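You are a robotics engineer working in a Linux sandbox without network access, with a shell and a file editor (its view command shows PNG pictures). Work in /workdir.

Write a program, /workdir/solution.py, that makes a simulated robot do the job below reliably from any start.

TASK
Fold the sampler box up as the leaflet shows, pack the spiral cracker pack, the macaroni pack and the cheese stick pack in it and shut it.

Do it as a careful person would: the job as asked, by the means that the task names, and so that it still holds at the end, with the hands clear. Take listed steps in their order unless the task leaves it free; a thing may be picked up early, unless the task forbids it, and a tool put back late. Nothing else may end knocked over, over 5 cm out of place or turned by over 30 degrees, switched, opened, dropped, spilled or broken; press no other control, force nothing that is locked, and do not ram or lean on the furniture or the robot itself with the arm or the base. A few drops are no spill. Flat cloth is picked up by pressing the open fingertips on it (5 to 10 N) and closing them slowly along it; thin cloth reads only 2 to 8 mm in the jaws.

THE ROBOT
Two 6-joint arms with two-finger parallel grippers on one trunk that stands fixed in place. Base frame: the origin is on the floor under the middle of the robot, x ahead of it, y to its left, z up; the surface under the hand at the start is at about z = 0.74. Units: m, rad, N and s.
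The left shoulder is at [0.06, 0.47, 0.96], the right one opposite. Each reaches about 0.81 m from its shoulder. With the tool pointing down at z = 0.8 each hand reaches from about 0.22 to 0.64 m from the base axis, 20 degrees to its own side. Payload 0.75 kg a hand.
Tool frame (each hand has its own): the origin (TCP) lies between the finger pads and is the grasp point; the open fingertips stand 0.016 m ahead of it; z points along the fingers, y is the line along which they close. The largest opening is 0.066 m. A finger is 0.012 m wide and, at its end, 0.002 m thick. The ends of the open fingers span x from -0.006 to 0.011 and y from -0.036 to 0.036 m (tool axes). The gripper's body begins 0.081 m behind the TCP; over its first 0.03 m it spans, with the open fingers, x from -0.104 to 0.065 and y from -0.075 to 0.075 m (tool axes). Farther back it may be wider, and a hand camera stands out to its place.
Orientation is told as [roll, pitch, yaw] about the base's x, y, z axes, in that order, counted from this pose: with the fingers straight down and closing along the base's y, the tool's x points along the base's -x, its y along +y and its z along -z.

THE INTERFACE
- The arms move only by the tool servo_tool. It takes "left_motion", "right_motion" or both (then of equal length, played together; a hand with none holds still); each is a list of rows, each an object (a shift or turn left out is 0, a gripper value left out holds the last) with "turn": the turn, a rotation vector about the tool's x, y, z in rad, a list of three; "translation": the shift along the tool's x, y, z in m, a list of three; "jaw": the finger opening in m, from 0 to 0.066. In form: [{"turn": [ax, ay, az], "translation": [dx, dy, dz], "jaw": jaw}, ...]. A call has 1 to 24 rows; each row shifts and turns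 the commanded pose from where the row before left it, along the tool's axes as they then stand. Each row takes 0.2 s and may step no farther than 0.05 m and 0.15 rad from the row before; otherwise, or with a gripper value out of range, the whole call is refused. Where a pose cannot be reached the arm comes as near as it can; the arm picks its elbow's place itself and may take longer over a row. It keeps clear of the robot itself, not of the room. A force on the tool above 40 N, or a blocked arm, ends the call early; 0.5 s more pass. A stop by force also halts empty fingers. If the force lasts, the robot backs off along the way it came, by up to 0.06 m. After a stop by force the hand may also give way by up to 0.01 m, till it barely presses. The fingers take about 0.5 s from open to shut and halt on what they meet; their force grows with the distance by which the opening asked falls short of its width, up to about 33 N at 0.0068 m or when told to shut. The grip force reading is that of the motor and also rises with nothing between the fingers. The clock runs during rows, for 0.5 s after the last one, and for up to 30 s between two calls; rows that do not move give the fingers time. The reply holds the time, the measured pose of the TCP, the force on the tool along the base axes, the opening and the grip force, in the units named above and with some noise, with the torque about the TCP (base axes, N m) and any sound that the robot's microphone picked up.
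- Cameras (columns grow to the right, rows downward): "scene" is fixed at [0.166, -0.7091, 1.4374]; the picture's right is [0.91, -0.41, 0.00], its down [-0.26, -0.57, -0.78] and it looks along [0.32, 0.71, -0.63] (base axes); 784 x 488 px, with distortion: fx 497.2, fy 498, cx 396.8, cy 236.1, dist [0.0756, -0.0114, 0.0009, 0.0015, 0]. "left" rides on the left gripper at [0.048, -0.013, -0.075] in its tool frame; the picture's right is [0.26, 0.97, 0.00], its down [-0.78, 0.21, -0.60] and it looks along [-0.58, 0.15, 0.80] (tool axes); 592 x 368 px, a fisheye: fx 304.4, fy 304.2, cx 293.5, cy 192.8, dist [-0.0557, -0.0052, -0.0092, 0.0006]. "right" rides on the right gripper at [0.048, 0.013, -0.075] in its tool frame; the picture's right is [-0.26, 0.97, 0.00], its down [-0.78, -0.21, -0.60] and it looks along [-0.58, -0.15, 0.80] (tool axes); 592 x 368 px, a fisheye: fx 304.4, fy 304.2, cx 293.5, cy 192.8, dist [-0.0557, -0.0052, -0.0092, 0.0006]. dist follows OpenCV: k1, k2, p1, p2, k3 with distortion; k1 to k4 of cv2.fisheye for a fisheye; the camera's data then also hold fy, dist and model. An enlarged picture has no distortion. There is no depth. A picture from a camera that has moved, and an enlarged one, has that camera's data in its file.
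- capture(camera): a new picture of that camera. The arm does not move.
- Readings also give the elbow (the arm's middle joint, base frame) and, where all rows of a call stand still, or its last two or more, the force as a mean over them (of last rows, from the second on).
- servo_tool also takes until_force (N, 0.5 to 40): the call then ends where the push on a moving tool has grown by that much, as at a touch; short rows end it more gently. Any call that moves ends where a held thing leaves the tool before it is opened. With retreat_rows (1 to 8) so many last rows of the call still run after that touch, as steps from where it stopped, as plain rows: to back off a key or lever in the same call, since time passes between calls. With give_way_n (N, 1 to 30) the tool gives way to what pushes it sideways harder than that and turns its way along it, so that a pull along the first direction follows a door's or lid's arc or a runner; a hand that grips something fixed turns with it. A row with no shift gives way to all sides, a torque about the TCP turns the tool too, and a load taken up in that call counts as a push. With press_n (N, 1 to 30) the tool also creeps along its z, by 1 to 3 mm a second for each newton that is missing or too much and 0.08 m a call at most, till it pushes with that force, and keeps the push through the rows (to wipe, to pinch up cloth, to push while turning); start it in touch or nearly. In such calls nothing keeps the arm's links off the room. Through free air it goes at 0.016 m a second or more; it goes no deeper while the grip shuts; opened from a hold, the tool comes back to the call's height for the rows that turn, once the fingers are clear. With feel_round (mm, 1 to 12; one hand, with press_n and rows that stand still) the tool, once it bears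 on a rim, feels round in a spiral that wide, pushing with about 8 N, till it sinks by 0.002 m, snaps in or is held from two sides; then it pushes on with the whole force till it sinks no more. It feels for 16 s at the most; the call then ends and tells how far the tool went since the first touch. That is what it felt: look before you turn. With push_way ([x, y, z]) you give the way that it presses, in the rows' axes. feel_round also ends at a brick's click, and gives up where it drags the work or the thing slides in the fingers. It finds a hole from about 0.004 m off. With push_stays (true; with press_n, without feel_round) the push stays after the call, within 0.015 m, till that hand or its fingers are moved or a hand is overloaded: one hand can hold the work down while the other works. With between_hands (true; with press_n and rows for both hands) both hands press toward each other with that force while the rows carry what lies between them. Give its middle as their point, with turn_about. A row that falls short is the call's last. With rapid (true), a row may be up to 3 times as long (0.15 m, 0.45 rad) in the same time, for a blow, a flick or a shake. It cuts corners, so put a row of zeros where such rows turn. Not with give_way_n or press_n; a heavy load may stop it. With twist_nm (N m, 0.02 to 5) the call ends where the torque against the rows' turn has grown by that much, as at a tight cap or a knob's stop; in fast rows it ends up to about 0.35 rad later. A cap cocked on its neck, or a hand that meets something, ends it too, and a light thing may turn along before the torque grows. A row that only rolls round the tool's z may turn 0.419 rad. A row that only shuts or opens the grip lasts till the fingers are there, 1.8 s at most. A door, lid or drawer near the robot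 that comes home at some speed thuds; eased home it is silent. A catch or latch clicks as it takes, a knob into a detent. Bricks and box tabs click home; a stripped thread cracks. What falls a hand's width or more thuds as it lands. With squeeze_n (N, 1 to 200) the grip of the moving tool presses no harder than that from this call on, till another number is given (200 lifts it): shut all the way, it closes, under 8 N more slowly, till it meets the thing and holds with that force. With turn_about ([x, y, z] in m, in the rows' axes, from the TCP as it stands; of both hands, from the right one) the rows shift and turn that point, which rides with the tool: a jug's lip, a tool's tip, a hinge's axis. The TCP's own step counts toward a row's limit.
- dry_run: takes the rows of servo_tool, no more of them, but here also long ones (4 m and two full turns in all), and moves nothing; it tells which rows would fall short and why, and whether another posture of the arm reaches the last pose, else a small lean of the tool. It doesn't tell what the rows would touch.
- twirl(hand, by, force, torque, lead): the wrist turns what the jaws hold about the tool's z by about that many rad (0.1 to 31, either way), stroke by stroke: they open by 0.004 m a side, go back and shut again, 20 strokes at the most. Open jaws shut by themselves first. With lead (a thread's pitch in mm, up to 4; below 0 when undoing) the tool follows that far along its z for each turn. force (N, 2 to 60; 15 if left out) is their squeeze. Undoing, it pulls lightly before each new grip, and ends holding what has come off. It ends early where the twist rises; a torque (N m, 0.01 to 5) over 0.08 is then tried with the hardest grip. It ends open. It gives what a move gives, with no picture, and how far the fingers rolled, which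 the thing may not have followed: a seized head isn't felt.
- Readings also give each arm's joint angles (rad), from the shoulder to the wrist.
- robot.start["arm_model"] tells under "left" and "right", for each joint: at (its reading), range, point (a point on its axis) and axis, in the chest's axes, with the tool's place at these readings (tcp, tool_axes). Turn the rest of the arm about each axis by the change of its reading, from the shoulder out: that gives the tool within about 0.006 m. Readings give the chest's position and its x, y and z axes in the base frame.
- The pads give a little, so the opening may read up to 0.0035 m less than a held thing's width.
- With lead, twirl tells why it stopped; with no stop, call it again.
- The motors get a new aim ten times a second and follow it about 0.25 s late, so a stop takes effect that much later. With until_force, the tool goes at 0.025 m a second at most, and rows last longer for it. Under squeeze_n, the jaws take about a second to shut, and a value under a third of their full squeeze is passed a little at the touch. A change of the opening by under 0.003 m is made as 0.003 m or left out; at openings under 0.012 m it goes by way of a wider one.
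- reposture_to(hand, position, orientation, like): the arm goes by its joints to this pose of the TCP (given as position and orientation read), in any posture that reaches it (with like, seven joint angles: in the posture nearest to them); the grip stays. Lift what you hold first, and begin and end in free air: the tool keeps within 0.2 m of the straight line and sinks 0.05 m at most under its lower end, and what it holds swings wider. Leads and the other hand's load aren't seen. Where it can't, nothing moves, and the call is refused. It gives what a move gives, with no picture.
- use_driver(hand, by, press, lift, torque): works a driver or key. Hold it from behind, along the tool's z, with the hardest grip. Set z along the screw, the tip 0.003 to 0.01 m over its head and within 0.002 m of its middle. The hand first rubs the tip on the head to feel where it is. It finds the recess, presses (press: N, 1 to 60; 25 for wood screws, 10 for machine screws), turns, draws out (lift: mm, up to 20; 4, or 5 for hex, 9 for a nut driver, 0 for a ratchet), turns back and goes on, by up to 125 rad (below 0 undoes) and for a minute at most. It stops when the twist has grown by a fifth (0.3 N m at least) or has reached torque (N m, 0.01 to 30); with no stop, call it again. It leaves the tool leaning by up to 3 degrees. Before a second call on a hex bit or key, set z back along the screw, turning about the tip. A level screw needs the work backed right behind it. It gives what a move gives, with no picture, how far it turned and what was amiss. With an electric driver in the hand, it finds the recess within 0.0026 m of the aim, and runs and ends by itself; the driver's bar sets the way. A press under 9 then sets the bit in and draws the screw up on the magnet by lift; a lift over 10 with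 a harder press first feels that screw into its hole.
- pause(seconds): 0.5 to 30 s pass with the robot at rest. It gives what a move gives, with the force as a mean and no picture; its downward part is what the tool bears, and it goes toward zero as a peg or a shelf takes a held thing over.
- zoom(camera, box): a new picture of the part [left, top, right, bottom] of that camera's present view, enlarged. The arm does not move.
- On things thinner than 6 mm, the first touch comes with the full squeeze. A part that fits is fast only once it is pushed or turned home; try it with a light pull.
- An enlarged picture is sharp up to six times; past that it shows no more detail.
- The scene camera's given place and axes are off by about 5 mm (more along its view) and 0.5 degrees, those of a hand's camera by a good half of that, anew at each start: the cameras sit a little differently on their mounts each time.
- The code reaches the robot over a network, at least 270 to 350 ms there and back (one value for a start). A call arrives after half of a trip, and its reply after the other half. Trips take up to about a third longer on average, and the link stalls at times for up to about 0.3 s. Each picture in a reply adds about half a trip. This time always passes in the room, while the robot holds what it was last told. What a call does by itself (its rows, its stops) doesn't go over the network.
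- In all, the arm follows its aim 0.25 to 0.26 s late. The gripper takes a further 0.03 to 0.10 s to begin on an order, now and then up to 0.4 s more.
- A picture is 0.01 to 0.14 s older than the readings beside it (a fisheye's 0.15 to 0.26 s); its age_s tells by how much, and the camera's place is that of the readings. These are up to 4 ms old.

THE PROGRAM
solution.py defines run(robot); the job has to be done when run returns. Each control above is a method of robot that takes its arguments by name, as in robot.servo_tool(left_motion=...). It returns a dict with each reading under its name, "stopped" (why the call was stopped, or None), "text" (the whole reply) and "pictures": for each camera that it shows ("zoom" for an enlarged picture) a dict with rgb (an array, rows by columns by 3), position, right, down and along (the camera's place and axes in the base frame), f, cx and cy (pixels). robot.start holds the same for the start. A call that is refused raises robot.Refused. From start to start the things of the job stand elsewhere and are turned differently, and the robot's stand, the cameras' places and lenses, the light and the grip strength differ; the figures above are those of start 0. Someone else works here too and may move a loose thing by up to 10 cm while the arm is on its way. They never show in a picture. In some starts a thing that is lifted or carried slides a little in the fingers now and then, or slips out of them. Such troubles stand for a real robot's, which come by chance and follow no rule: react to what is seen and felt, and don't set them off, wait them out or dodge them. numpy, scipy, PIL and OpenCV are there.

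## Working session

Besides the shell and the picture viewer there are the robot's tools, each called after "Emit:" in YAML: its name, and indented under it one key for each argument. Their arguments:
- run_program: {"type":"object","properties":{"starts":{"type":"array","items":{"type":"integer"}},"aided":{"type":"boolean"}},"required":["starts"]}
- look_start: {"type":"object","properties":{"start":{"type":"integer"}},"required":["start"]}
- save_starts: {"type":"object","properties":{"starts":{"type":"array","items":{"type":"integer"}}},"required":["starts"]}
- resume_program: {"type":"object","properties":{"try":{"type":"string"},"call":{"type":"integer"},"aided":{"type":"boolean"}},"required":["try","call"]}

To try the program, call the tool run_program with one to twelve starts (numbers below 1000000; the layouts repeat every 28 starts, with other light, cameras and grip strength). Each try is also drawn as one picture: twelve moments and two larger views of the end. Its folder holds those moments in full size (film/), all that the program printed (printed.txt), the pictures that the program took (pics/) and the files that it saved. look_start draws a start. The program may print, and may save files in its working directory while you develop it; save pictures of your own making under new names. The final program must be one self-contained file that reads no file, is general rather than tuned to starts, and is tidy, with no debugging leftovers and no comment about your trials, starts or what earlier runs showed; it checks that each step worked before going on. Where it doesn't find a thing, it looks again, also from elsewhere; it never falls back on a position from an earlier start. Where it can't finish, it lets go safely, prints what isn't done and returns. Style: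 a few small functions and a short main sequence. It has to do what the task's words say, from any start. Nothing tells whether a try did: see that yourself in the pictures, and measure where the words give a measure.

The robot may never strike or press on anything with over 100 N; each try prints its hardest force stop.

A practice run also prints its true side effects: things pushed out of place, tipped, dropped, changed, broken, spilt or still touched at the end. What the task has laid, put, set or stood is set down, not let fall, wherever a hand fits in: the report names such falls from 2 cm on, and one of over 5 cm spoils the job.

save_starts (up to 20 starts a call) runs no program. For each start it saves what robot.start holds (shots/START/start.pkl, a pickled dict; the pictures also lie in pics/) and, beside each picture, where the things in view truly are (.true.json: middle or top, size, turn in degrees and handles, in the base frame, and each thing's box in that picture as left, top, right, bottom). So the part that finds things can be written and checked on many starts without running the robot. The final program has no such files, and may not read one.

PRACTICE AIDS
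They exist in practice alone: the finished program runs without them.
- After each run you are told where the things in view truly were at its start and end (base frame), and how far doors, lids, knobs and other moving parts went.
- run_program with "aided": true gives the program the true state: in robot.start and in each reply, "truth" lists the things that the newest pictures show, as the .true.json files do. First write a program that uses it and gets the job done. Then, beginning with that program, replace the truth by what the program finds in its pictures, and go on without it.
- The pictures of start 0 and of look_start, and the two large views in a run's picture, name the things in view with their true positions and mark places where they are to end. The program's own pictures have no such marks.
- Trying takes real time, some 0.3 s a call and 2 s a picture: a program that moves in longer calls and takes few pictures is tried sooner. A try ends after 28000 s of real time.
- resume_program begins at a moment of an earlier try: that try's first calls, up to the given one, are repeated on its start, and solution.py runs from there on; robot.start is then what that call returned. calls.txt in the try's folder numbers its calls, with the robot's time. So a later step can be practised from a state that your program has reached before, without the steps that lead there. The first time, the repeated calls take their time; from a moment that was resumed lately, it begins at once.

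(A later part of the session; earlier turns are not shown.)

```bash
cd /workdir && cat src/4_moves.py src/5_steps.py
```

```text
# ---------------------------------------------------------------------------------------------- looking

def viewpoint(arm, eye, target, roll):
    """The hand pose that has its camera at eye, looking at target."""
    mount = axes(unit(vec(-0.58, 0.15 * arm.side, 0.8)), vec(0.26 * arm.side, 0.97, 0))
    R = axes(unit(target - eye), spin(roll) @ V) @ mount.T
    return rigid(eye + R @ vec(-0.048, 0.013 * arm.side, 0.075 + TIP), R)


def look(arm, eye, target):
    """A view of target from eye or, where the arm does not get there, from nearer its own side."""
    lift(arm)
    things = arm.rig.things()
    for share in (0, 0.15, 0.3, 0.5):
        spot = eye + share * (vec(0.33, 0.4 * arm.side, 1.05) - eye)
        poses = [viewpoint(arm, spot, target, roll) for roll in range(-180, 180, 30)]
        postures = [(arm.at_ease(T, 0.025, things=things), T) for T in poses]
        options = [(np.abs(q - arm.aim).max(), T) for q, T in postures if q is not None]
        if options:
            arm.travel(min(options, key=lambda option: option[0])[1])
            break
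    return View(arm.rig, arm)


def inspect(arm, eye=(0, 0, 240), target=(0, -30, 0), needed=()):
    """Look at the box, also from elsewhere, till its place and the needed creases' angles are known."""
    rig, views = arm.rig, []
    for aside in ((0, 0, 0), (-90, 40 * arm.side, 20), (60, 90 * arm.side, 0), (-40, -60 * arm.side, 60)):
        views.append(look(arm, *apply(rig.box, np.array([vec(*eye) + aside, target]) / 1000)))
        if not fit_box(rig, views):
            believed, rig.place = rig.place, rough_place(rig, views[-1:])
            if not fit_box(rig, views):
                rig.place = believed
                continue
        if rig.disturbed:
            search_angles(rig, views)
            fit_box(rig, views, set(rig.disturbed))
        if not rig.disturbed.intersection(needed):
            return
    raise Trouble('the box cannot be made out')


def locate(arm):
    """Follow the box's small shifts from where the hand is, or else from above."""
    if not fit_box(arm.rig, [View(arm.rig, arm)]):
        here = moved(arm.tip(), 50)
        inspect(arm)
        arm.travel(here)


def check(arm, name, low, high, eye, target):
    """See that a crease has come to rest between low and high."""
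    inspect(arm, eye, target, [name])
    require(low <= arm.rig.angles[name] <= high, f'the {name} stands at {arm.rig.angles[name]:.0f} degrees')


def calibration_poses(arm):
    """Eight views of the blank from postures that differ as much as they can."""
    rig, random, found = arm.rig, np.random.default_rng(0), []
    for _ in range(1500):
        target = apply(rig.box, random.uniform((-0.03, -0.05, 0), (0.03, 0.08, 0)) - 0.12 * V * (arm.side < 0))
        eye = target + random.uniform((-0.2, -0.05, 0.17), (0.08, 0.25, 0.27)) * (1, arm.side, 1)
        T = viewpoint(arm, eye, target, random.uniform(-100, 100))
        q = arm.at_ease(T, 0.035) if T[2, 2] < -0.45 and T[2, 3] > TABLE + 0.075 else None
        if q is not None and abs(q[3]) < 1.3 and len(found) < 100:
            found.append((q * (2, 2, 1.5, 1.5, 1.5, 0.6), T))
        if len(found) == 100:
            break
    require(len(found) >= 8, 'the blank lies out of reach')
    chosen = [max(found, key=lambda option: option[1][2, 3])]
    while len(chosen) < 8:
        chosen.append(max(found, key=lambda option: min(norm(option[0] - q) for q, _ in chosen)))
    return [T for _, T in chosen]


def survey(rig):
    """Find the blank and the table, and calibrate both arms and their cameras on the blank's outline."""
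    views = [View(rig), View(rig, rig.left), View(rig, rig.right)]
    rig.play({arm: arm.plan([parked(arm)]) for arm in rig.arms})
    views.append(View(rig))
    rig.place = rough_place(rig, views)
    measure_table(rig, views)
    rig.leaflet = rig.edge + 0.335, -1, 1
    fits = {}

    def add(view, *reaches):
        fit = fit_camera(rig, view, reaches)
        if fit:
            fits[view] = fit
            adjust(rig, fits)

    for view in views[::3]:
        add(view, 10, 6, 4, 3)
    for arm in rig.arms:
        for T in calibration_poses(arm):
            arm.travel(T)
            add(View(rig, arm), 40, 25, 15, 8, 4, 3)
        park(arm)
    fits = {view: fit for view in fits for fit in [fit_camera(rig, view, (4, 3, 2), (0.003, 0.015))] if fit}
    misfits = adjust(rig, fits)
    for arm in rig.arms:
        good = [view for view in fits if view.arm is arm and misfits[view] < 40]
        require(len(good) >= 6, f'the {arm.name} camera does not see the blank where the other views do')
        rig.colours[arm.name] = np.median([view.colour for view in good], 0)
    measure_table(rig, [view for view in fits if view.arm] + [View(rig, arm) for arm in rig.arms])


def find_pack(rig, name):
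    """Look where a pack was last seen, then all over the table."""
    spots = [rig.packs[name][:3, 3]] if name in rig.packs else []
    spots += [vec(rig.edge + 0.22, y, TABLE) for y in sorted((0.35, -0.35, 0.1, -0.1, 0.55, -0.55),
                                                             key=lambda y: abs(y - spots[0][1]) if spots else 0)]
    for spot in spots:
        arm = rig.left if spot[1] > 0 else rig.right
        park(arm.other)
        view = look(arm, spot + vec(-0.08, 0, 0.27), spot)
        found = {pack: fit_pack(rig, view, pack) for pack in LABELS}
        rig.packs.update({pack: T for pack, T in found.items() if T is not None})
        if found[name] is not None:
            return
    raise Trouble(f'the {name} cannot be found')


# ---------------------------------------------------------------------------------------------- handling

def parked(arm):
    return rigid(vec(0.3, 0.42 * arm.side, 1.0), DOWN)


def lift(arm):
    """Stop pushing and rise above the walls."""
    here, arm.holds = arm.tip(), None
    if here[2, 3] < TABLE + 0.08:
        arm.go([here, moved(here, 95 - 1000 * (here[2, 3] - TABLE))])


def park(arm):
    if norm(gap(arm.tip(), parked(arm))[:3]) > 0.05:
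        lift(arm)
        arm.travel(parked(arm))


def bear(arm, T, force):
    """Press down at T with about that force; return the push that it takes."""
    push = force - 9
    arm.go([T, (T, None, push)])
    for _ in range(3):
        if force - arm.force[2] < 2.5:
            break
        push += min(force - arm.force[2], 8)
        arm.go([(T, None, push)])
    return push


def press(arm, T, force, jaw):
    arm.travel(moved(T, 70), jaw)
    arm.go([moved(T, 7)])
    arm.settle(2)
    bear(arm, T, force)


def hold(arm, v, slant, jaw=44):
    """Pin the box to the table with the open fingertips, at v on its centre line."""
    if arm.holds != v:
        lift(arm)
        park(arm.other)
        press(arm, arm.rig.pose((0, v, 3.5), lean(0, slant * arm.side), -U * arm.side), 24, jaw)
        arm.holds = v


def grip_card(arm, way, squeeze, name):
    arm.go(way, squeeze_n=squeeze)
    require(1 < arm.width < 5, f'the fingers missed the {name}')


def drag_spot(arm, ends):
    """The hand's poses at both ends of a drag, with a fingertip on a panel that still lies flat."""
    rig = arm.rig
    rows = (-200, -160, -250) if arm.side < 0 else (160, 110, 40) if rig.angles['front wall'] < 10 else (-10,)
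    for v, u in grid(rows, (0, 50, -50)).reshape(-1, 2):
        poses = [rigid(apply(T, vec(u, v, 3.5) / 1000), axes(lean(0, 15 * arm.side), -U * arm.side)) for T in ends]
        if all(T[0, 3] > rig.edge + 0.03 and arm.at_ease(moved(T, z), 0.02, 0) is not None
               for T in poses for z in (0, 70)):
            return poses
    raise Trouble('the blank lies out of reach')


def drag(rig, goal):
    """Slide the box to the place goal under a fingertip of each hand."""
    for arm in rig.arms:
        park(arm)
    spots = {arm: drag_spot(arm, (rig.box, lying(goal))) for arm in rig.arms}
    for arm, (start, _) in spots.items():
        arm.travel(moved(start, 70), 0)
    believed = rig.place
    locate(rig.right)
    if np.abs((rig.place - believed) * (1, 1, 0.2)).max() > 0.005:
        return
    rig.play({arm: arm.plan([moved(start, 7), start, (start, None, 7)]) for arm, (start, _) in spots.items()})
    rig.play({arm: arm.plan([(end, None, 4.5 * unit(gap(end, start)[:3] + 1e-6) - 9 * Z)] * 3, 10)
              for arm, (start, end) in spots.items()})
    rig.play({arm: arm.plan([arm.tip(), moved(arm.tip(), 90)]) for arm in rig.arms})
    rig.place = goal
    park(rig.right)
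    inspect(rig.left)


def bring_box(rig, nearest=0.372, farthest=0.41):
    """See that the box lies square before the robot, with its middle between these x."""
    for _ in range(5):
        x, y, yaw = rig.place
        if nearest <= x <= farthest and abs(y - WORK_Y) < 0.012 and abs(yaw) < radians(3):
            return
        goal = vec(np.clip(WORK_X, nearest + 0.006, farthest - 0.006), WORK_Y, 0)
        clear_way(rig, goal)
        drag(rig, goal)
    raise Trouble('the box does not slide into place')


def make_room(rig, end):
    """Bring the box to where a hand fits beside its far or near edge, with table under the fingers."""
    if end == 'far':
        farthest = min(0.393, rig.leaflet[0] - 0.175)
        bring_box(rig, min(0.372, farthest - 0.02), farthest)
    else:
        nearest = max(0.38, rig.edge + 0.088)
        bring_box(rig, nearest, max(0.41, nearest + 0.02))


class Crease:
    """The moves by which one hand raises a flat panel.  Points are (outward from the hinge, up)."""

    def __init__(self, arm, name, hinge, outward, length, y, slant=0):
        self.arm, self.rig, self.name, self.length = arm, arm.rig, name, length
        self.hinge, self.outward, self.upright = vec(*hinge, 0), outward, axes(lean(0, slant * arm.side), y)

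    def outer(self, point, tilt=0, jaw=66):
        """The hand pose with the outer fingertip at point, tilted toward the hinge."""
        R = rotation(np.cross(self.outward, Z) * radians(tilt))
        middle = self.hinge + self.outward * point[0] + Z * point[1] - R @ self.outward * jaw / 2
        return self.rig.box @ rigid(middle / 1000, R @ self.upright)

    def inner(self, point, tilt, jaw):
        return self.outer(vec(*point) + jaw * polar(tilt), tilt, jaw)

    def edge(self, angle, inset=0):
        """A point on the panel's underside, inset from its free edge."""
        return vec(0, 1.5) + polar(angle) * (self.length - inset) + polar(angle - 90) * 1.5

    def force(self, angle, newtons):
        along, up = polar(angle) * newtons
        return self.rig.box[:3, :3] @ (self.outward * along + Z * up)

    def felt_angle(self):
        T = inv(self.rig.box) @ self.arm.tip()
        finger = 1000 * T[:3, 3] + T[:3, 1] * np.sign(T[:3, 1] @ self.outward) * self.arm.width / 2 - self.hinge
        return np.degrees(np.arctan2(finger[2] - 1.5, finger @ self.outward)) + 1.5

    def pinch(self, top, tilt, inset):
        """Pin the card behind the crease, close the other finger on the panel's edge and roll the edge up."""
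        arm, span = self.arm, self.length + inset - 1
        wide = min(66, span + 9)
        at = lambda tilt, jaw, z=0: self.inner((-inset, 3.5 + z), tilt, jaw)
        arm.go([(at(tilt, wide, 20), wide), at(tilt, wide, 7)])
        arm.settle()
        push = bear(arm, at(tilt, wide), 28)
        arm.go([(at(tilt, span + slack), 0, push) for slack in (5, 2, 0, 0, 0)], squeeze_n=12)
        arm.go([(at(t, span - t / 10), 0, push) for t in (0, 3, 6, 10, 15, *range(20, top - 2, 6), top)])
        held, here, wide = arm.width > span - 15 and arm.grip > 2, arm.tip(), min(66, arm.width + 9)
        aside = here[:3, 1] * np.sign(here[:3, 1] @ self.rig.box[:3, :3] @ self.outward) * (wide - arm.width) / 2
        arm.go([(here, 0, arm.push / 2), (moved(here, 0, aside), wide, 2),
                *[(moved(here, z, aside), wide) for z in (2, 4, 12)], (moved(here, 20, aside), 66)])
        return held

    def break_in(self, tops, inset):
        """Pinch the panel up twice, so that a finger fits under its edge."""
        good = 0
        for tilt in (-2.3, -2.3, -1.5, -3, -2, -1, -2.3):
            good += self.pinch(tops[good], tilt, inset)
            self.rig.disturb({self.name: 9 * good})
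            locate(self.arm)
            if good == 2:
                return
        raise Trouble(f'the {self.name} slips out of the pinch')

    def stand_up(self, tops=(24, 30), inset=8):
        """Lead the panel's edge along its arc with the outer finger till it stands upright."""
        arm = self.arm
        arm.travel(self.inner((-7, 70), 0, 66), 66)
        locate(arm)
        if self.rig.angles[self.name] < 28:
            self.break_in(tops, inset)
        start = min(self.rig.angles[self.name], 50)
        under = self.edge(start)[1] - 4 if start < 28 else 14
        arc = [t for t in (*np.arange(start + 4, 55, 5), 60, 70, 80, 90) if t > start]
        self.rig.disturb({self.name: 50})
        arm.go([self.outer((self.length + 7, 40), 10), self.outer((self.length + 6, 9))])
        arm.settle()
        arm.go([self.outer((self.length + 2, 4.5))] +
               [(self.outer(self.edge(t) - (0, np.interp(t, (55, 80), (under, 16)))), 66, self.force(180, 2 + 2 * (t < 65)))
                for t in (start, start, *arc)])

    def pushing(self, angle, newtons=0):
        return self.outer(self.edge(angle, 13), -4), 66, self.force(angle + 90, newtons)

    def ease_back(self, top):
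        self.arm.go([self.pushing(t) for t in np.linspace(top, 95, 4)] +
                    [self.outer(self.edge(80)), self.outer(self.edge(80) + (0, 30))])

    def take_as_handle(self, pose, squeeze):
        """Close the jaws on the upright panel, with the outer finger staying at pose(jaw)."""
        grip_card(self.arm, [(pose(jaw), jaw) for jaw in (55, 44, 33, 22, 11, 3, 0, 0, 0)], squeeze, self.name)


# ---------------------------------------------------------------------------------------------- the packs

def choose_grip(arm, source, goals, sideways):
    """The most upright grip on a pack that is in easy reach where it lies and at a goal, and that goal."""
    leans = grid(sideways, (0, 10, -10, 20, -20, 30, -30)).reshape(-1, 2)
    for u, v in sorted(leans, key=lambda angles: 3 * abs(angles[0]) + abs(angles[1])):
        for y in (U, -U):
            grip = rigid(Z * (12 + 0.3 * abs(u)) / 1000, axes(lean(u, v), y))
            fits = lambda T: all(arm.at_ease(moved(T @ grip, z), 0.02) is not None for z in (0, 70))
            if fits(source):
                for goal in (goal @ rigid(np.zeros(3), spin(turn)) for goal in goals for turn in (0, 180)):
                    if fits(goal):
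                        return grip, goal
    return None


def pick_up(rig, name, goals, sideways):
    """Lift a pack and bring it above one of the goals.  Returns the arm and its pose there, or None if out of reach."""
    for _ in range(4):
        source = rig.packs[name]
        arm = rig.left if source[1, 3] > 0 else rig.right
        park(arm.other)
        choice = choose_grip(arm, source, goals, sideways)
< truncated lines 338-387 >
    free = ((cdist(spots[:, :2], area).min(1) > 0.09) & (cdist(spots[:, :2], np.vstack(others)).min(1) > 0.09) &
            (rig.ends[0] + 0.075 < spots[:, 1]) & (spots[:, 1] < rig.ends[1] - 0.075) & (rig.room(spots) > 0.11) &
            (norm(spots[:, :2] - (0.06, 0.47 * side), axis=1) < 0.53) & (spots[:, 0] > 0.3))
    spots = sorted(spots[free], key=lambda spot: norm(spot - here[:3, 3]))[:12:2]
    carried = pick_up(rig, name, [rigid(spot, here[:3, :3]) for spot in spots], (0, 8, -8, 16, -16, 24, -24))
    require(carried, f'there is no way to move the {name}')
    arm, T = carried
    set_down(arm, T)
    arm.go([(moved(T, 3), 60), moved(T, 85)])
    find_pack(rig, name)


def clear_way(rig, goal):
    """Move the packs that lie in the box's way to goal."""
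    area = work_area(rig, goal)
    for _ in range(7):
        gaps = {name: cdist(apply(T, PACK_POINTS)[:, :2], area).min() for name, T in rig.packs.items()}
        name = min(gaps, key=gaps.get)
        if gaps[name] > 0.022:
            return
        set_aside(rig, name, area)
    raise Trouble('the packs stay in the way')


def push_outward(arm, T, out):
    """Tip the open hand inward and slide the pack that it stands over toward the side wall."""
    box = arm.rig.box
    upright = axes(lean(0, 18 * arm.side), U * np.sign(T[:3, 1] @ box[:3, 0]))

    def pose(u, z, tilt, jaw):
        R = rotation(np.cross(out, Z) * radians(tilt))
        return box @ rigid((out * u + vec(0, PACK_V, z) + R @ out * jaw / 2) / 1000, R @ upright), jaw

    arm.go([pose(14, 20, 12, 44), pose(14, 21, 25, 46), pose(34, 21, 25, 46), pose(34, 21, 25, 46),
            pose(28, 30, 25, 46), pose(20, 85, 15, 46)], 12)


def is_packed(rig, name):
    u, v, z = apply(inv(rig.box) @ rig.packs[name], PACK_POINTS).T * 1000
    return np.abs(u).max() < 79 and -78 < v.min() and v.max() < 64


def put_in(rig, name, slot):
    """Put a pack in the box: at its far side (slot 1), its near side (-1) or between them (0)."""
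    find_pack(rig, name)
    if not is_packed(rig, name):
        goals = [rig.box @ rigid(vec(36 * slot, PACK_V, 3) / 1000)]
        carried = pick_up(rig, name, goals, [0])
        if carried is None:
            set_aside(rig, name, work_area(rig, rig.place))
            carried = pick_up(rig, name, goals, [0])
        require(carried, f'the {name} is out of reach')
        arm, T = carried
        set_down(arm, T, 1 if slot else 5)
        if slot:
            push_outward(arm, T, slot * U)
        else:
            arm.go([moved(T, 25), moved(T, 80)], 12)
        inspect(arm)
        find_pack(rig, name)
    require(is_packed(rig, name), f'the {name} does not lie in the box')


# ---------------------------------------------------------------------------------------------- the box

def find_packs(rig):
    for name in LABELS:
        if name not in rig.packs:
            find_pack(rig, name)


def fold_side(rig, end):
    name, out = f'{end} side', OUTWARD[end]
    make_room(rig, end)
    hold(rig.right, -50, 20, 38)
    crease = Crease(rig.left, name, (86.5 * out, 45), out * U, 51.5, -U, 8.5)
    crease.stand_up()
    rig.disturb({name: 91, f'{end} front ear': -35, f'{end} back ear': -35})
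    rig.left.go([crease.pushing(t, 4) for t in np.linspace(105, 156, 6)])
    for force in (13, 16, 19, 22):
        rig.left.go([crease.pushing(156, force)] * 5)
        if crease.felt_angle() > 154:
            break
    rig.pause(6)
    crease.ease_back(156)
    check(rig.left, name, 88, 98, (-10 * out, 50, 230), (50 * out, 10, 0))


def fold_ear(rig, end, wall):
    """Take an ear in the jaws and turn it about its crease."""
    name, out, way = f'{end} {wall} ear', OUTWARD[end], 1 if wall == 'front' else -1
    arm = rig.left if wall == 'front' else rig.right
    bring_box(rig, *((0.372, 0.393) if end == 'far' else (0.378, 0.41)))
    hold(arm.other, -150 * way, 15)

    def at(angle, z=0):
        point = panel_point(name, {f'{end} side': 91, name: angle}, 118 * out, 120 * way, 1.5)
        return rig.pose(point + z * Z, lean(-6 * (end == 'far'), 7 * way), spin(angle * out * way) @ U * out * way)

    start = np.clip(rig.angles[name], -12, 90)
    arm.travel(at(start, 50), 62 if start < 45 else 30)
    locate(arm)
    arm.go([at(start)])
    rig.disturb({name: 92})
    grip_card(arm, [(at(start), 0)] * 4, 20, name)
    arm.go([at(angle) for angle in np.linspace(start, 159, int(160 - start) // 6 + 1)])
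    rig.pause(6)
    arm.go([at(angle) for angle in np.linspace(159, 96, 11)] + [(at(96), 20)] * 3 + [at(96, 45)])
    check(arm, name, 87, 105, (-80 * out, 20 * way, 190), (50 * out, 60 * way, 20))


def inner_point(front, bend, inset, z):
    """A point of the inner wall, with the front wall at one angle and the two creases above it bent by another."""
    top = max(bend / 7, bend - 120)
    return panel_point('inner wall', {'front wall': front, 'wall top': top, 'inner wall': bend - top},
                       0, 188.4 - inset, z)


def raise_front(rig):
    """Stand the inner wall up and raise the front wall by it."""
    arm = rig.left
    bring_box(rig)
    hold(rig.right, -112, 25)
    crease = Crease(arm, 'inner wall', (0, 132.5), V, 55.9, V)
    crease.stand_up((32, 37), 4.5)
    crease.take_as_handle(lambda jaw: rig.pose(inner_point(0, 90, 16, 0), -Z, V, jaw), 20)
    at = lambda front, bend: rig.pose(inner_point(front, bend, 16, 1.5), lean(0, 90 - front - bend), V)
    rig.disturb({'front wall': 50, 'inner wall': 30})
    arm.go([at(front, 90 - 0.75 * front) for front in np.linspace(0, 92, 13)])
    rig.pause(6)
    arm.go([at(front, 48.6 - 0.3 * front) for front in np.linspace(92, 54, 5)] + [(at(54, 32), 20)] * 3 +
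           [moved(at(54, 32), 35)])
    check(arm, 'front wall', 35, 70, (-150, 130, 170), (0, 80, 20))


def press_tabs_home(rig, offset):
    """Press on the crest of the double wall and pull it down with the squeezing hand.  True if the tabs click."""
    left, right = rig.arms
    grip, clicks = left.tip(), rig.clicks
    crest = rig.pose((-55, 1000 * (inv(rig.box) @ grip)[1, 3] + offset, 57), lean(-22, -25), spin(315) @ V)
    press(right, crest, 16, 0)
    left.go([(grip, 0, 6)] * 4, squeeze_n=5)
    push = bear(right, crest, 26)
    right.go([(crest, None, push + np.clip(32 - right.force[2], 0, 6))])
    for squeeze, pull in ((10, 14), (16, 21), (22, 25)):
        left.go([(grip, 0, pull)] * 6, squeeze_n=squeeze)
        if rig.clicks > clicks:
            break
    here = left.tip()
    left.go([(here, 0)] + [(here, 66 * (rig.clicks > clicks))] * 3, squeeze_n=200)
    right.go([right.tip(), crest @ rigid(-0.09 * Z)])
    return rig.clicks > clicks


def roll_front_over(rig):
    """Roll the inner wall over the ears, squeeze the double wall and lock it with its tabs."""
    arm = rig.left
    hold(rig.right, -112, 25)

    def inside(front, bend, slant, outside=None, inset=18, off=0):
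        point = inner_point(front, bend, inset, -1.5 - off) + 45 * U
        jaw = (outside - point[1]) / np.cos(radians(slant)) if outside else 56
        return rig.pose(point, lean(0, slant), V, -jaw), jaw

    def outside(front, off=0):
        return rig.pose(panel_point('front wall', {'front wall': front}, 45, 124, -off), lean(0, 25), V, 66), 66

    if rig.angles['wall top'] + rig.angles['inner wall'] < 65:
        way = [inside(52, 32, 25, off=14), inside(52, 32, 25), inside(70, 48, 25), inside(85, 70, 25),
               inside(90, 90, 25, 98), inside(90, 105, 25, 90)]
    else:
        way = [outside(50, 10), outside(55), outside(75), outside(91)]
    arm.travel(moved(way[0][0], 50), way[0][1])
    locate(arm)
    rig.disturb({'front wall': 50, 'wall top': 34, 'inner wall': 75})
    arm.go(way + [inside(90, 120, 22, 85)], 12)
    wall = rig.pose((45, 83.5, 20), lean(10, 0), V, 10)
    arm.go([inside(90, 135, 18, 84, 16), inside(90, 150, 12, 84, 14), inside(90, 165, 5, 84, 14), (wall, 12)] +
           [(wall, 0)] * 3, 5, squeeze_n=200)
    for _ in range(4):
        arm.go([(arm.tip(), 0, 3)] * 6)
        if arm.width < 10.5:
            break
    lift(rig.right)
    locked = arm.width < 14 and any(press_tabs_home(rig, offset) for offset in (-2.5, -5, 0))
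    park(rig.right)
    if not locked:
        arm.go([(arm.tip(), jaw) for jaw in (20, 35, 50, 66, 66)] + [moved(arm.tip(), 70, 15 * V)])
        raise Trouble('the tabs do not click home')
    rig.angles.update({'front wall': 89, 'wall top': 89, 'inner wall': 91})
    rig.disturbed -= {'wall top', 'inner wall'}
    check(arm, 'front wall', 84, 96, (0, 20, 230), (0, 30, 0))


def fold_back_and_flap(rig):
    """Raise the back wall by the flap, then lay the lid back, which folds the flap in."""
    arm = rig.right
    bring_box(rig)
    hold(rig.left, -10, 20, 66)
    crease = Crease(arm, 'flap', (0, -285.6), -V, 42.9, V)
    crease.stand_up()
    point = lambda back, flap, z: panel_point('flap', {'back wall': back, 'flap': flap}, 0, -312.5, z)
    crease.take_as_handle(lambda jaw: rig.pose(point(0, 90, 0), -Z, V, -jaw), 15)

    def at(back, flap):
        along, up = polar(back) * back / 30
        return rig.pose(point(back, flap, 1.5) + (0, -along, up), lean(0, back + flap - 90), V)

    rig.disturb({'back wall': 4, 'flap': 56})
    arm.go([at(back, 90 - back) for back in np.linspace(0, 90, 18)])
    require(arm.width > 1, 'the flap slipped out of the fingers')
    arm.go([at(back, 100 - back / 0.9) for back in np.linspace(90, 0, 18)])
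    rig.pause(6)
    arm.go([at(0, flap) for flap in (90, 80, 70)] + [(at(0, 70), 30)] * 3 + [moved(at(0, 70), 60, -15 * V)])
    check(arm, 'flap', 42, 75, (-60, -290, 220), (0, -220, 0))


def fold_wing(rig, end):
    name, out = f'{end} wing', OUTWARD[end]
    make_room(rig, end)
    hold(rig.left, -126, 25)
    crease = Crease(rig.right, name, (82 * out, -232), out * U, 43.3, U, 5.7)
    crease.stand_up((24, 27))
    rig.disturb({name: 93, 'back wall': 2})
    rig.right.go([crease.pushing(t, np.interp(t, (105, 175), (3, 9))) for t in (*np.linspace(105, 175, 7), 175, 175, 175)])
    crease.ease_back(170)
    check(rig.right, name, 87, 106, (-10 * out, -240, 230), (40 * out, -190, 0))


def steady_box(rig):
    """Press on the front wall, so that the box does not tip while its lid comes up."""
    if rig.left.holds is None:
        park(rig.right)
        press(rig.left, rig.pose((0, 77, 55), lean(0, 35), -U), 16, 44)
        rig.left.holds = 77


def raise_lid(rig):
    """Swing the lid up by its near wing, so that it stays high enough for a finger to get behind it."""
    arm = rig.right
    bring_box(rig)
    lift(rig.left)
    steady_box(rig)

    def at(back, z=0):
        point = panel_point('near wing', {'back wall': back, 'near wing': 91}, -112, -205, 1.5)
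        return rig.pose(point + z * Z, lean(0, 0.56 * back - 25), U)

    start = np.clip(rig.angles['back wall'] - 2, 2, 20)
    arm.travel(at(start, 50), 36)
    arm.go([at(start)])
    rig.disturb({'back wall': 24})
    grip_card(arm, [(at(start), 0)] * 4, 8, 'near wing')
    arm.go([at(back) for back in np.linspace(start, 72, 13)])
    rig.pause(5)
    arm.go([at(back) for back in np.linspace(72, 36, 6)] + [(at(36), 24)] * 3 + [moved(at(36), 50, 30 * V)])
    arm.go([moved(arm.tip(), 40)])
    check(arm, 'back wall', 16, 60, (-130, -220, 300), (0, -130, 40))


def shut_lid(rig):
    """Push the lid over with one hand while the other sweeps its flap in behind the front wall."""
    left, right = rig.arms
    steady_box(rig)

    def behind(back, lid, off=0):
        point = panel_point('lid', {'back wall': back, 'lid': lid}, 0, -252, -3 - off)
        return rig.pose(point, lean(0, 0.17 * lid - 55), U)

    def sweeping(v, z, slant, newtons=0):
        return rig.pose((0, v, z), lean(0, slant), -U), None, rig.box[:3, 1] * -newtons

    back, lid = max(15, rig.angles['back wall'] - 10), np.clip(rig.angles['lid'] - 5, 0, 45)
    start = behind(back, lid)
    right.travel(moved(start, 160, -110 * V) if back + lid < 60 else start @ rigid(-0.08 * Z), 0)
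    rig.disturb({'back wall': 89, 'lid': 92, 'flap': 88})
    right.go([start @ rigid(-0.08 * Z), start])
    right.go([behind(b, lid) for b in np.linspace(back, 90, 12)] + [behind(90, t) for t in np.linspace(lid, 50, 8)])
    left.holds = None
    left.go([left.tip(), sweeping(80, 62, 35), sweeping(108, 64, 18)])
    right.go([behind(90, t) for t in np.linspace(50, 72, 5)])
    left.settle()
    right.settle()
    for ways in ([(v, 65, 18, t) for v, t in zip((*np.linspace(100, 66, 8), 66, 66), (*np.linspace(71, 63, 8), 63, 63))],
                 np.linspace((66, 65, 18, 65), (68, 60, 26, 74), 6), np.linspace((68, 60, 26, 76), (74, 60, 32, 82), 4)):
        rig.play({left: left.plan([sweeping(v, z, slant, 2.5) for v, z, slant, _ in ways]),
                  right: right.plan([behind(90, t) for *_, t in ways])})
    left.go([sweeping(85, 62, 32), sweeping(115, 100, 32)])
    right.go([behind(90, 85), behind(90, 90, -2), behind(90, 90, -2)])
    require(gap(right.tip(), behind(90, 90))[2] < 0.012, 'the lid does not go down')
    right.settle()
    rig.pause(6)
    park(right)
    check(left, 'lid', 84, 100, (-60, 170, 170), (0, 0, 40))


def withdraw(rig):
    """Let go of whatever the hands hold and take them clear."""
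    for arm in sorted(rig.arms, key=lambda arm: arm.holds is not None):
        here = arm.tip()
        if here[2, 3] < 0.96:
            arm.go([here] + [(here, min(66, arm.width + 20) if arm.grip > 2 else None)] * 3)
            arm.go([here @ rigid(-0.04 * Z)])
        park(arm)


def persist(rig, step, *arguments):
    """Try a step till it has worked, looking afresh after each failure."""
    for attempt in range(4):
        try:
            if attempt and step is not survey:
                inspect(rig.left, needed=())
            return step(rig, *arguments)
        except Trouble:
            withdraw(rig)
            if attempt == 3:
                raise


STEPS = [
    ('find the blank', survey),
    ('find the packs', find_packs),
    *[(f'fold the {end} side up', fold_side, end) for end in OUTWARD],
    *[(f'fold the {end} {wall} ear in', fold_ear, end, wall) for wall in ('front', 'back') for end in OUTWARD],
    ('raise the front wall', raise_front),
    ('roll the inner wall over', roll_front_over),
    ('fold the back wall and the flap', fold_back_and_flap),
    *[(f'fold the {end} wing in', fold_wing, end) for end in OUTWARD],
    *[(f'put the {name} in', put_in, name, slot) for name, slot in zip(LABELS, (1, -1, 0))],
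    ('raise the lid', raise_lid),
    ('shut the lid', shut_lid),
]


def run(robot):
    rig = Rig(robot)
    for number, (_, step, *arguments) in enumerate(STEPS):
        try:
            persist(rig, step, *arguments)
        except (Trouble, robot.Refused) as trouble:
            print(f'Stopped: {trouble}. Not done:', '; '.join(what for what, *_ in STEPS[number:]))
            return
    withdraw(rig)
    print('The box is folded, packed and shut.')
```

```bash
cd /workdir && sed -n 1,80p src/5_steps.py
```

```text
# ---------------------------------------------------------------------------------------------- the packs

def choose_grip(arm, source, goals, sideways):
    """The most upright grip on a pack that is in easy reach where it lies and at a goal, and that goal."""
    leans = grid(sideways, (0, 10, -10, 20, -20, 30, -30)).reshape(-1, 2)
    for u, v in sorted(leans, key=lambda angles: 3 * abs(angles[0]) + abs(angles[1])):
        for y in (U, -U):
            grip = rigid(Z * (12 + 0.3 * abs(u)) / 1000, axes(lean(u, v), y))
            fits = lambda T: all(arm.at_ease(moved(T @ grip, z), 0.02) is not None for z in (0, 70))
            if fits(source):
                for goal in (goal @ rigid(np.zeros(3), spin(turn)) for goal in goals for turn in (0, 180)):
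                    if fits(goal):
                        return grip, goal
    return None


def pick_up(rig, name, goals, sideways):
    """Lift a pack and bring it above one of the goals.  Returns the arm and its pose there, or None if out of reach."""
    for _ in range(4):
        source = rig.packs[name]
        arm = rig.left if source[1, 3] > 0 else rig.right
        park(arm.other)
        choice = choose_grip(arm, source, goals, sideways)
        if choice is None:
            return None
        arm.travel(moved(source @ choice[0], 70), 66)
        seen = fit_pack(rig, View(rig, arm), name)
        if seen is None:
            find_pack(rig, name)
            continue
        rig.packs[name] = seen = seen @ rigid(np.zeros(3), spin(180 * (seen[:3, 0] @ source[:3, 0] < 0)))
        if norm(gap(seen, source) * (1, 1, 1, 0.1, 0.1, 0.1)) < 0.025:
            break
    else:
        raise Trouble(f'the {name} keeps moving')
    grip, goal = choice
    arm.go([moved(seen @ grip, 28)])
    arm.settle()
    arm.go([seen @ grip])
    arm.go([(seen @ grip, 0)] * 6, squeeze_n=15)
    require(25 < arm.width < 42, f'the fingers missed the {name}')
    del rig.packs[name]
    arm.loaded = True
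    try:
        arm.go([moved(seen @ grip, 75)])
        require(arm.width > 25, f'the {name} slipped out of the fingers')
        arm.travel(moved(goal @ grip, 80))
        arm.go([moved(goal @ grip, 35)])
        arm.settle()
        require(arm.width > 25, f'the {name} slipped out of the fingers')
    finally:
        rig.packs[name], arm.loaded = goal, False
    return arm, goal @ grip


def set_down(arm, T, height=1):
    """Lower the held pack to T and open the fingers a little."""
    arm.go([moved(T, 15), moved(T, height), moved(T, height)])
    arm.go([(moved(T, height), arm.width + 5)] * 3)


def work_area(rig, goal):
    """Points of the table that the box sweeps on its way to goal, and that the hands need around it there."""
    places = [*np.linspace(rig.place, goal, 8), *(goal + grid((-0.03, 0.03), (-0.02, 0.02), [0]).reshape(-1, 3))]
    return np.vstack([box_points(place, rig.angles) for place in places])[:, :2]


def set_aside(rig, name, area):
    """Move a pack to the nearest free spot that is in easy reach."""
    here = rig.packs[name]
    side = np.sign(here[1, 3])
    spots = grid(rig.edge + np.arange(0.075, 0.37, 0.015), side * np.arange(0.2, 0.62, 0.015), [TABLE]).reshape(-1, 3)
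    others = [apply(T, PACK_POINTS)[:, :2] for pack, T in rig.packs.items() if pack != name]
    free = ((cdist(spots[:, :2], area).min(1) > 0.09) & (cdist(spots[:, :2], np.vstack(others)).min(1) > 0.09) &
            (rig.ends[0] + 0.075 < spots[:, 1]) & (spots[:, 1] < rig.ends[1] - 0.075) & (rig.room(spots) > 0.11) &
            (norm(spots[:, :2] - (0.06, 0.47 * side), axis=1) < 0.53) & (spots[:, 0] > 0.3))
    spots = sorted(spots[free], key=lambda spot: norm(spot - here[:3, 3]))[:12:2]
    carried = pick_up(rig, name, [rigid(spot, here[:3, :3]) for spot in spots], (0, 8, -8, 16, -16, 24, -24))
    require(carried, f'there is no way to move the {name}')
    arm, T = carried
```

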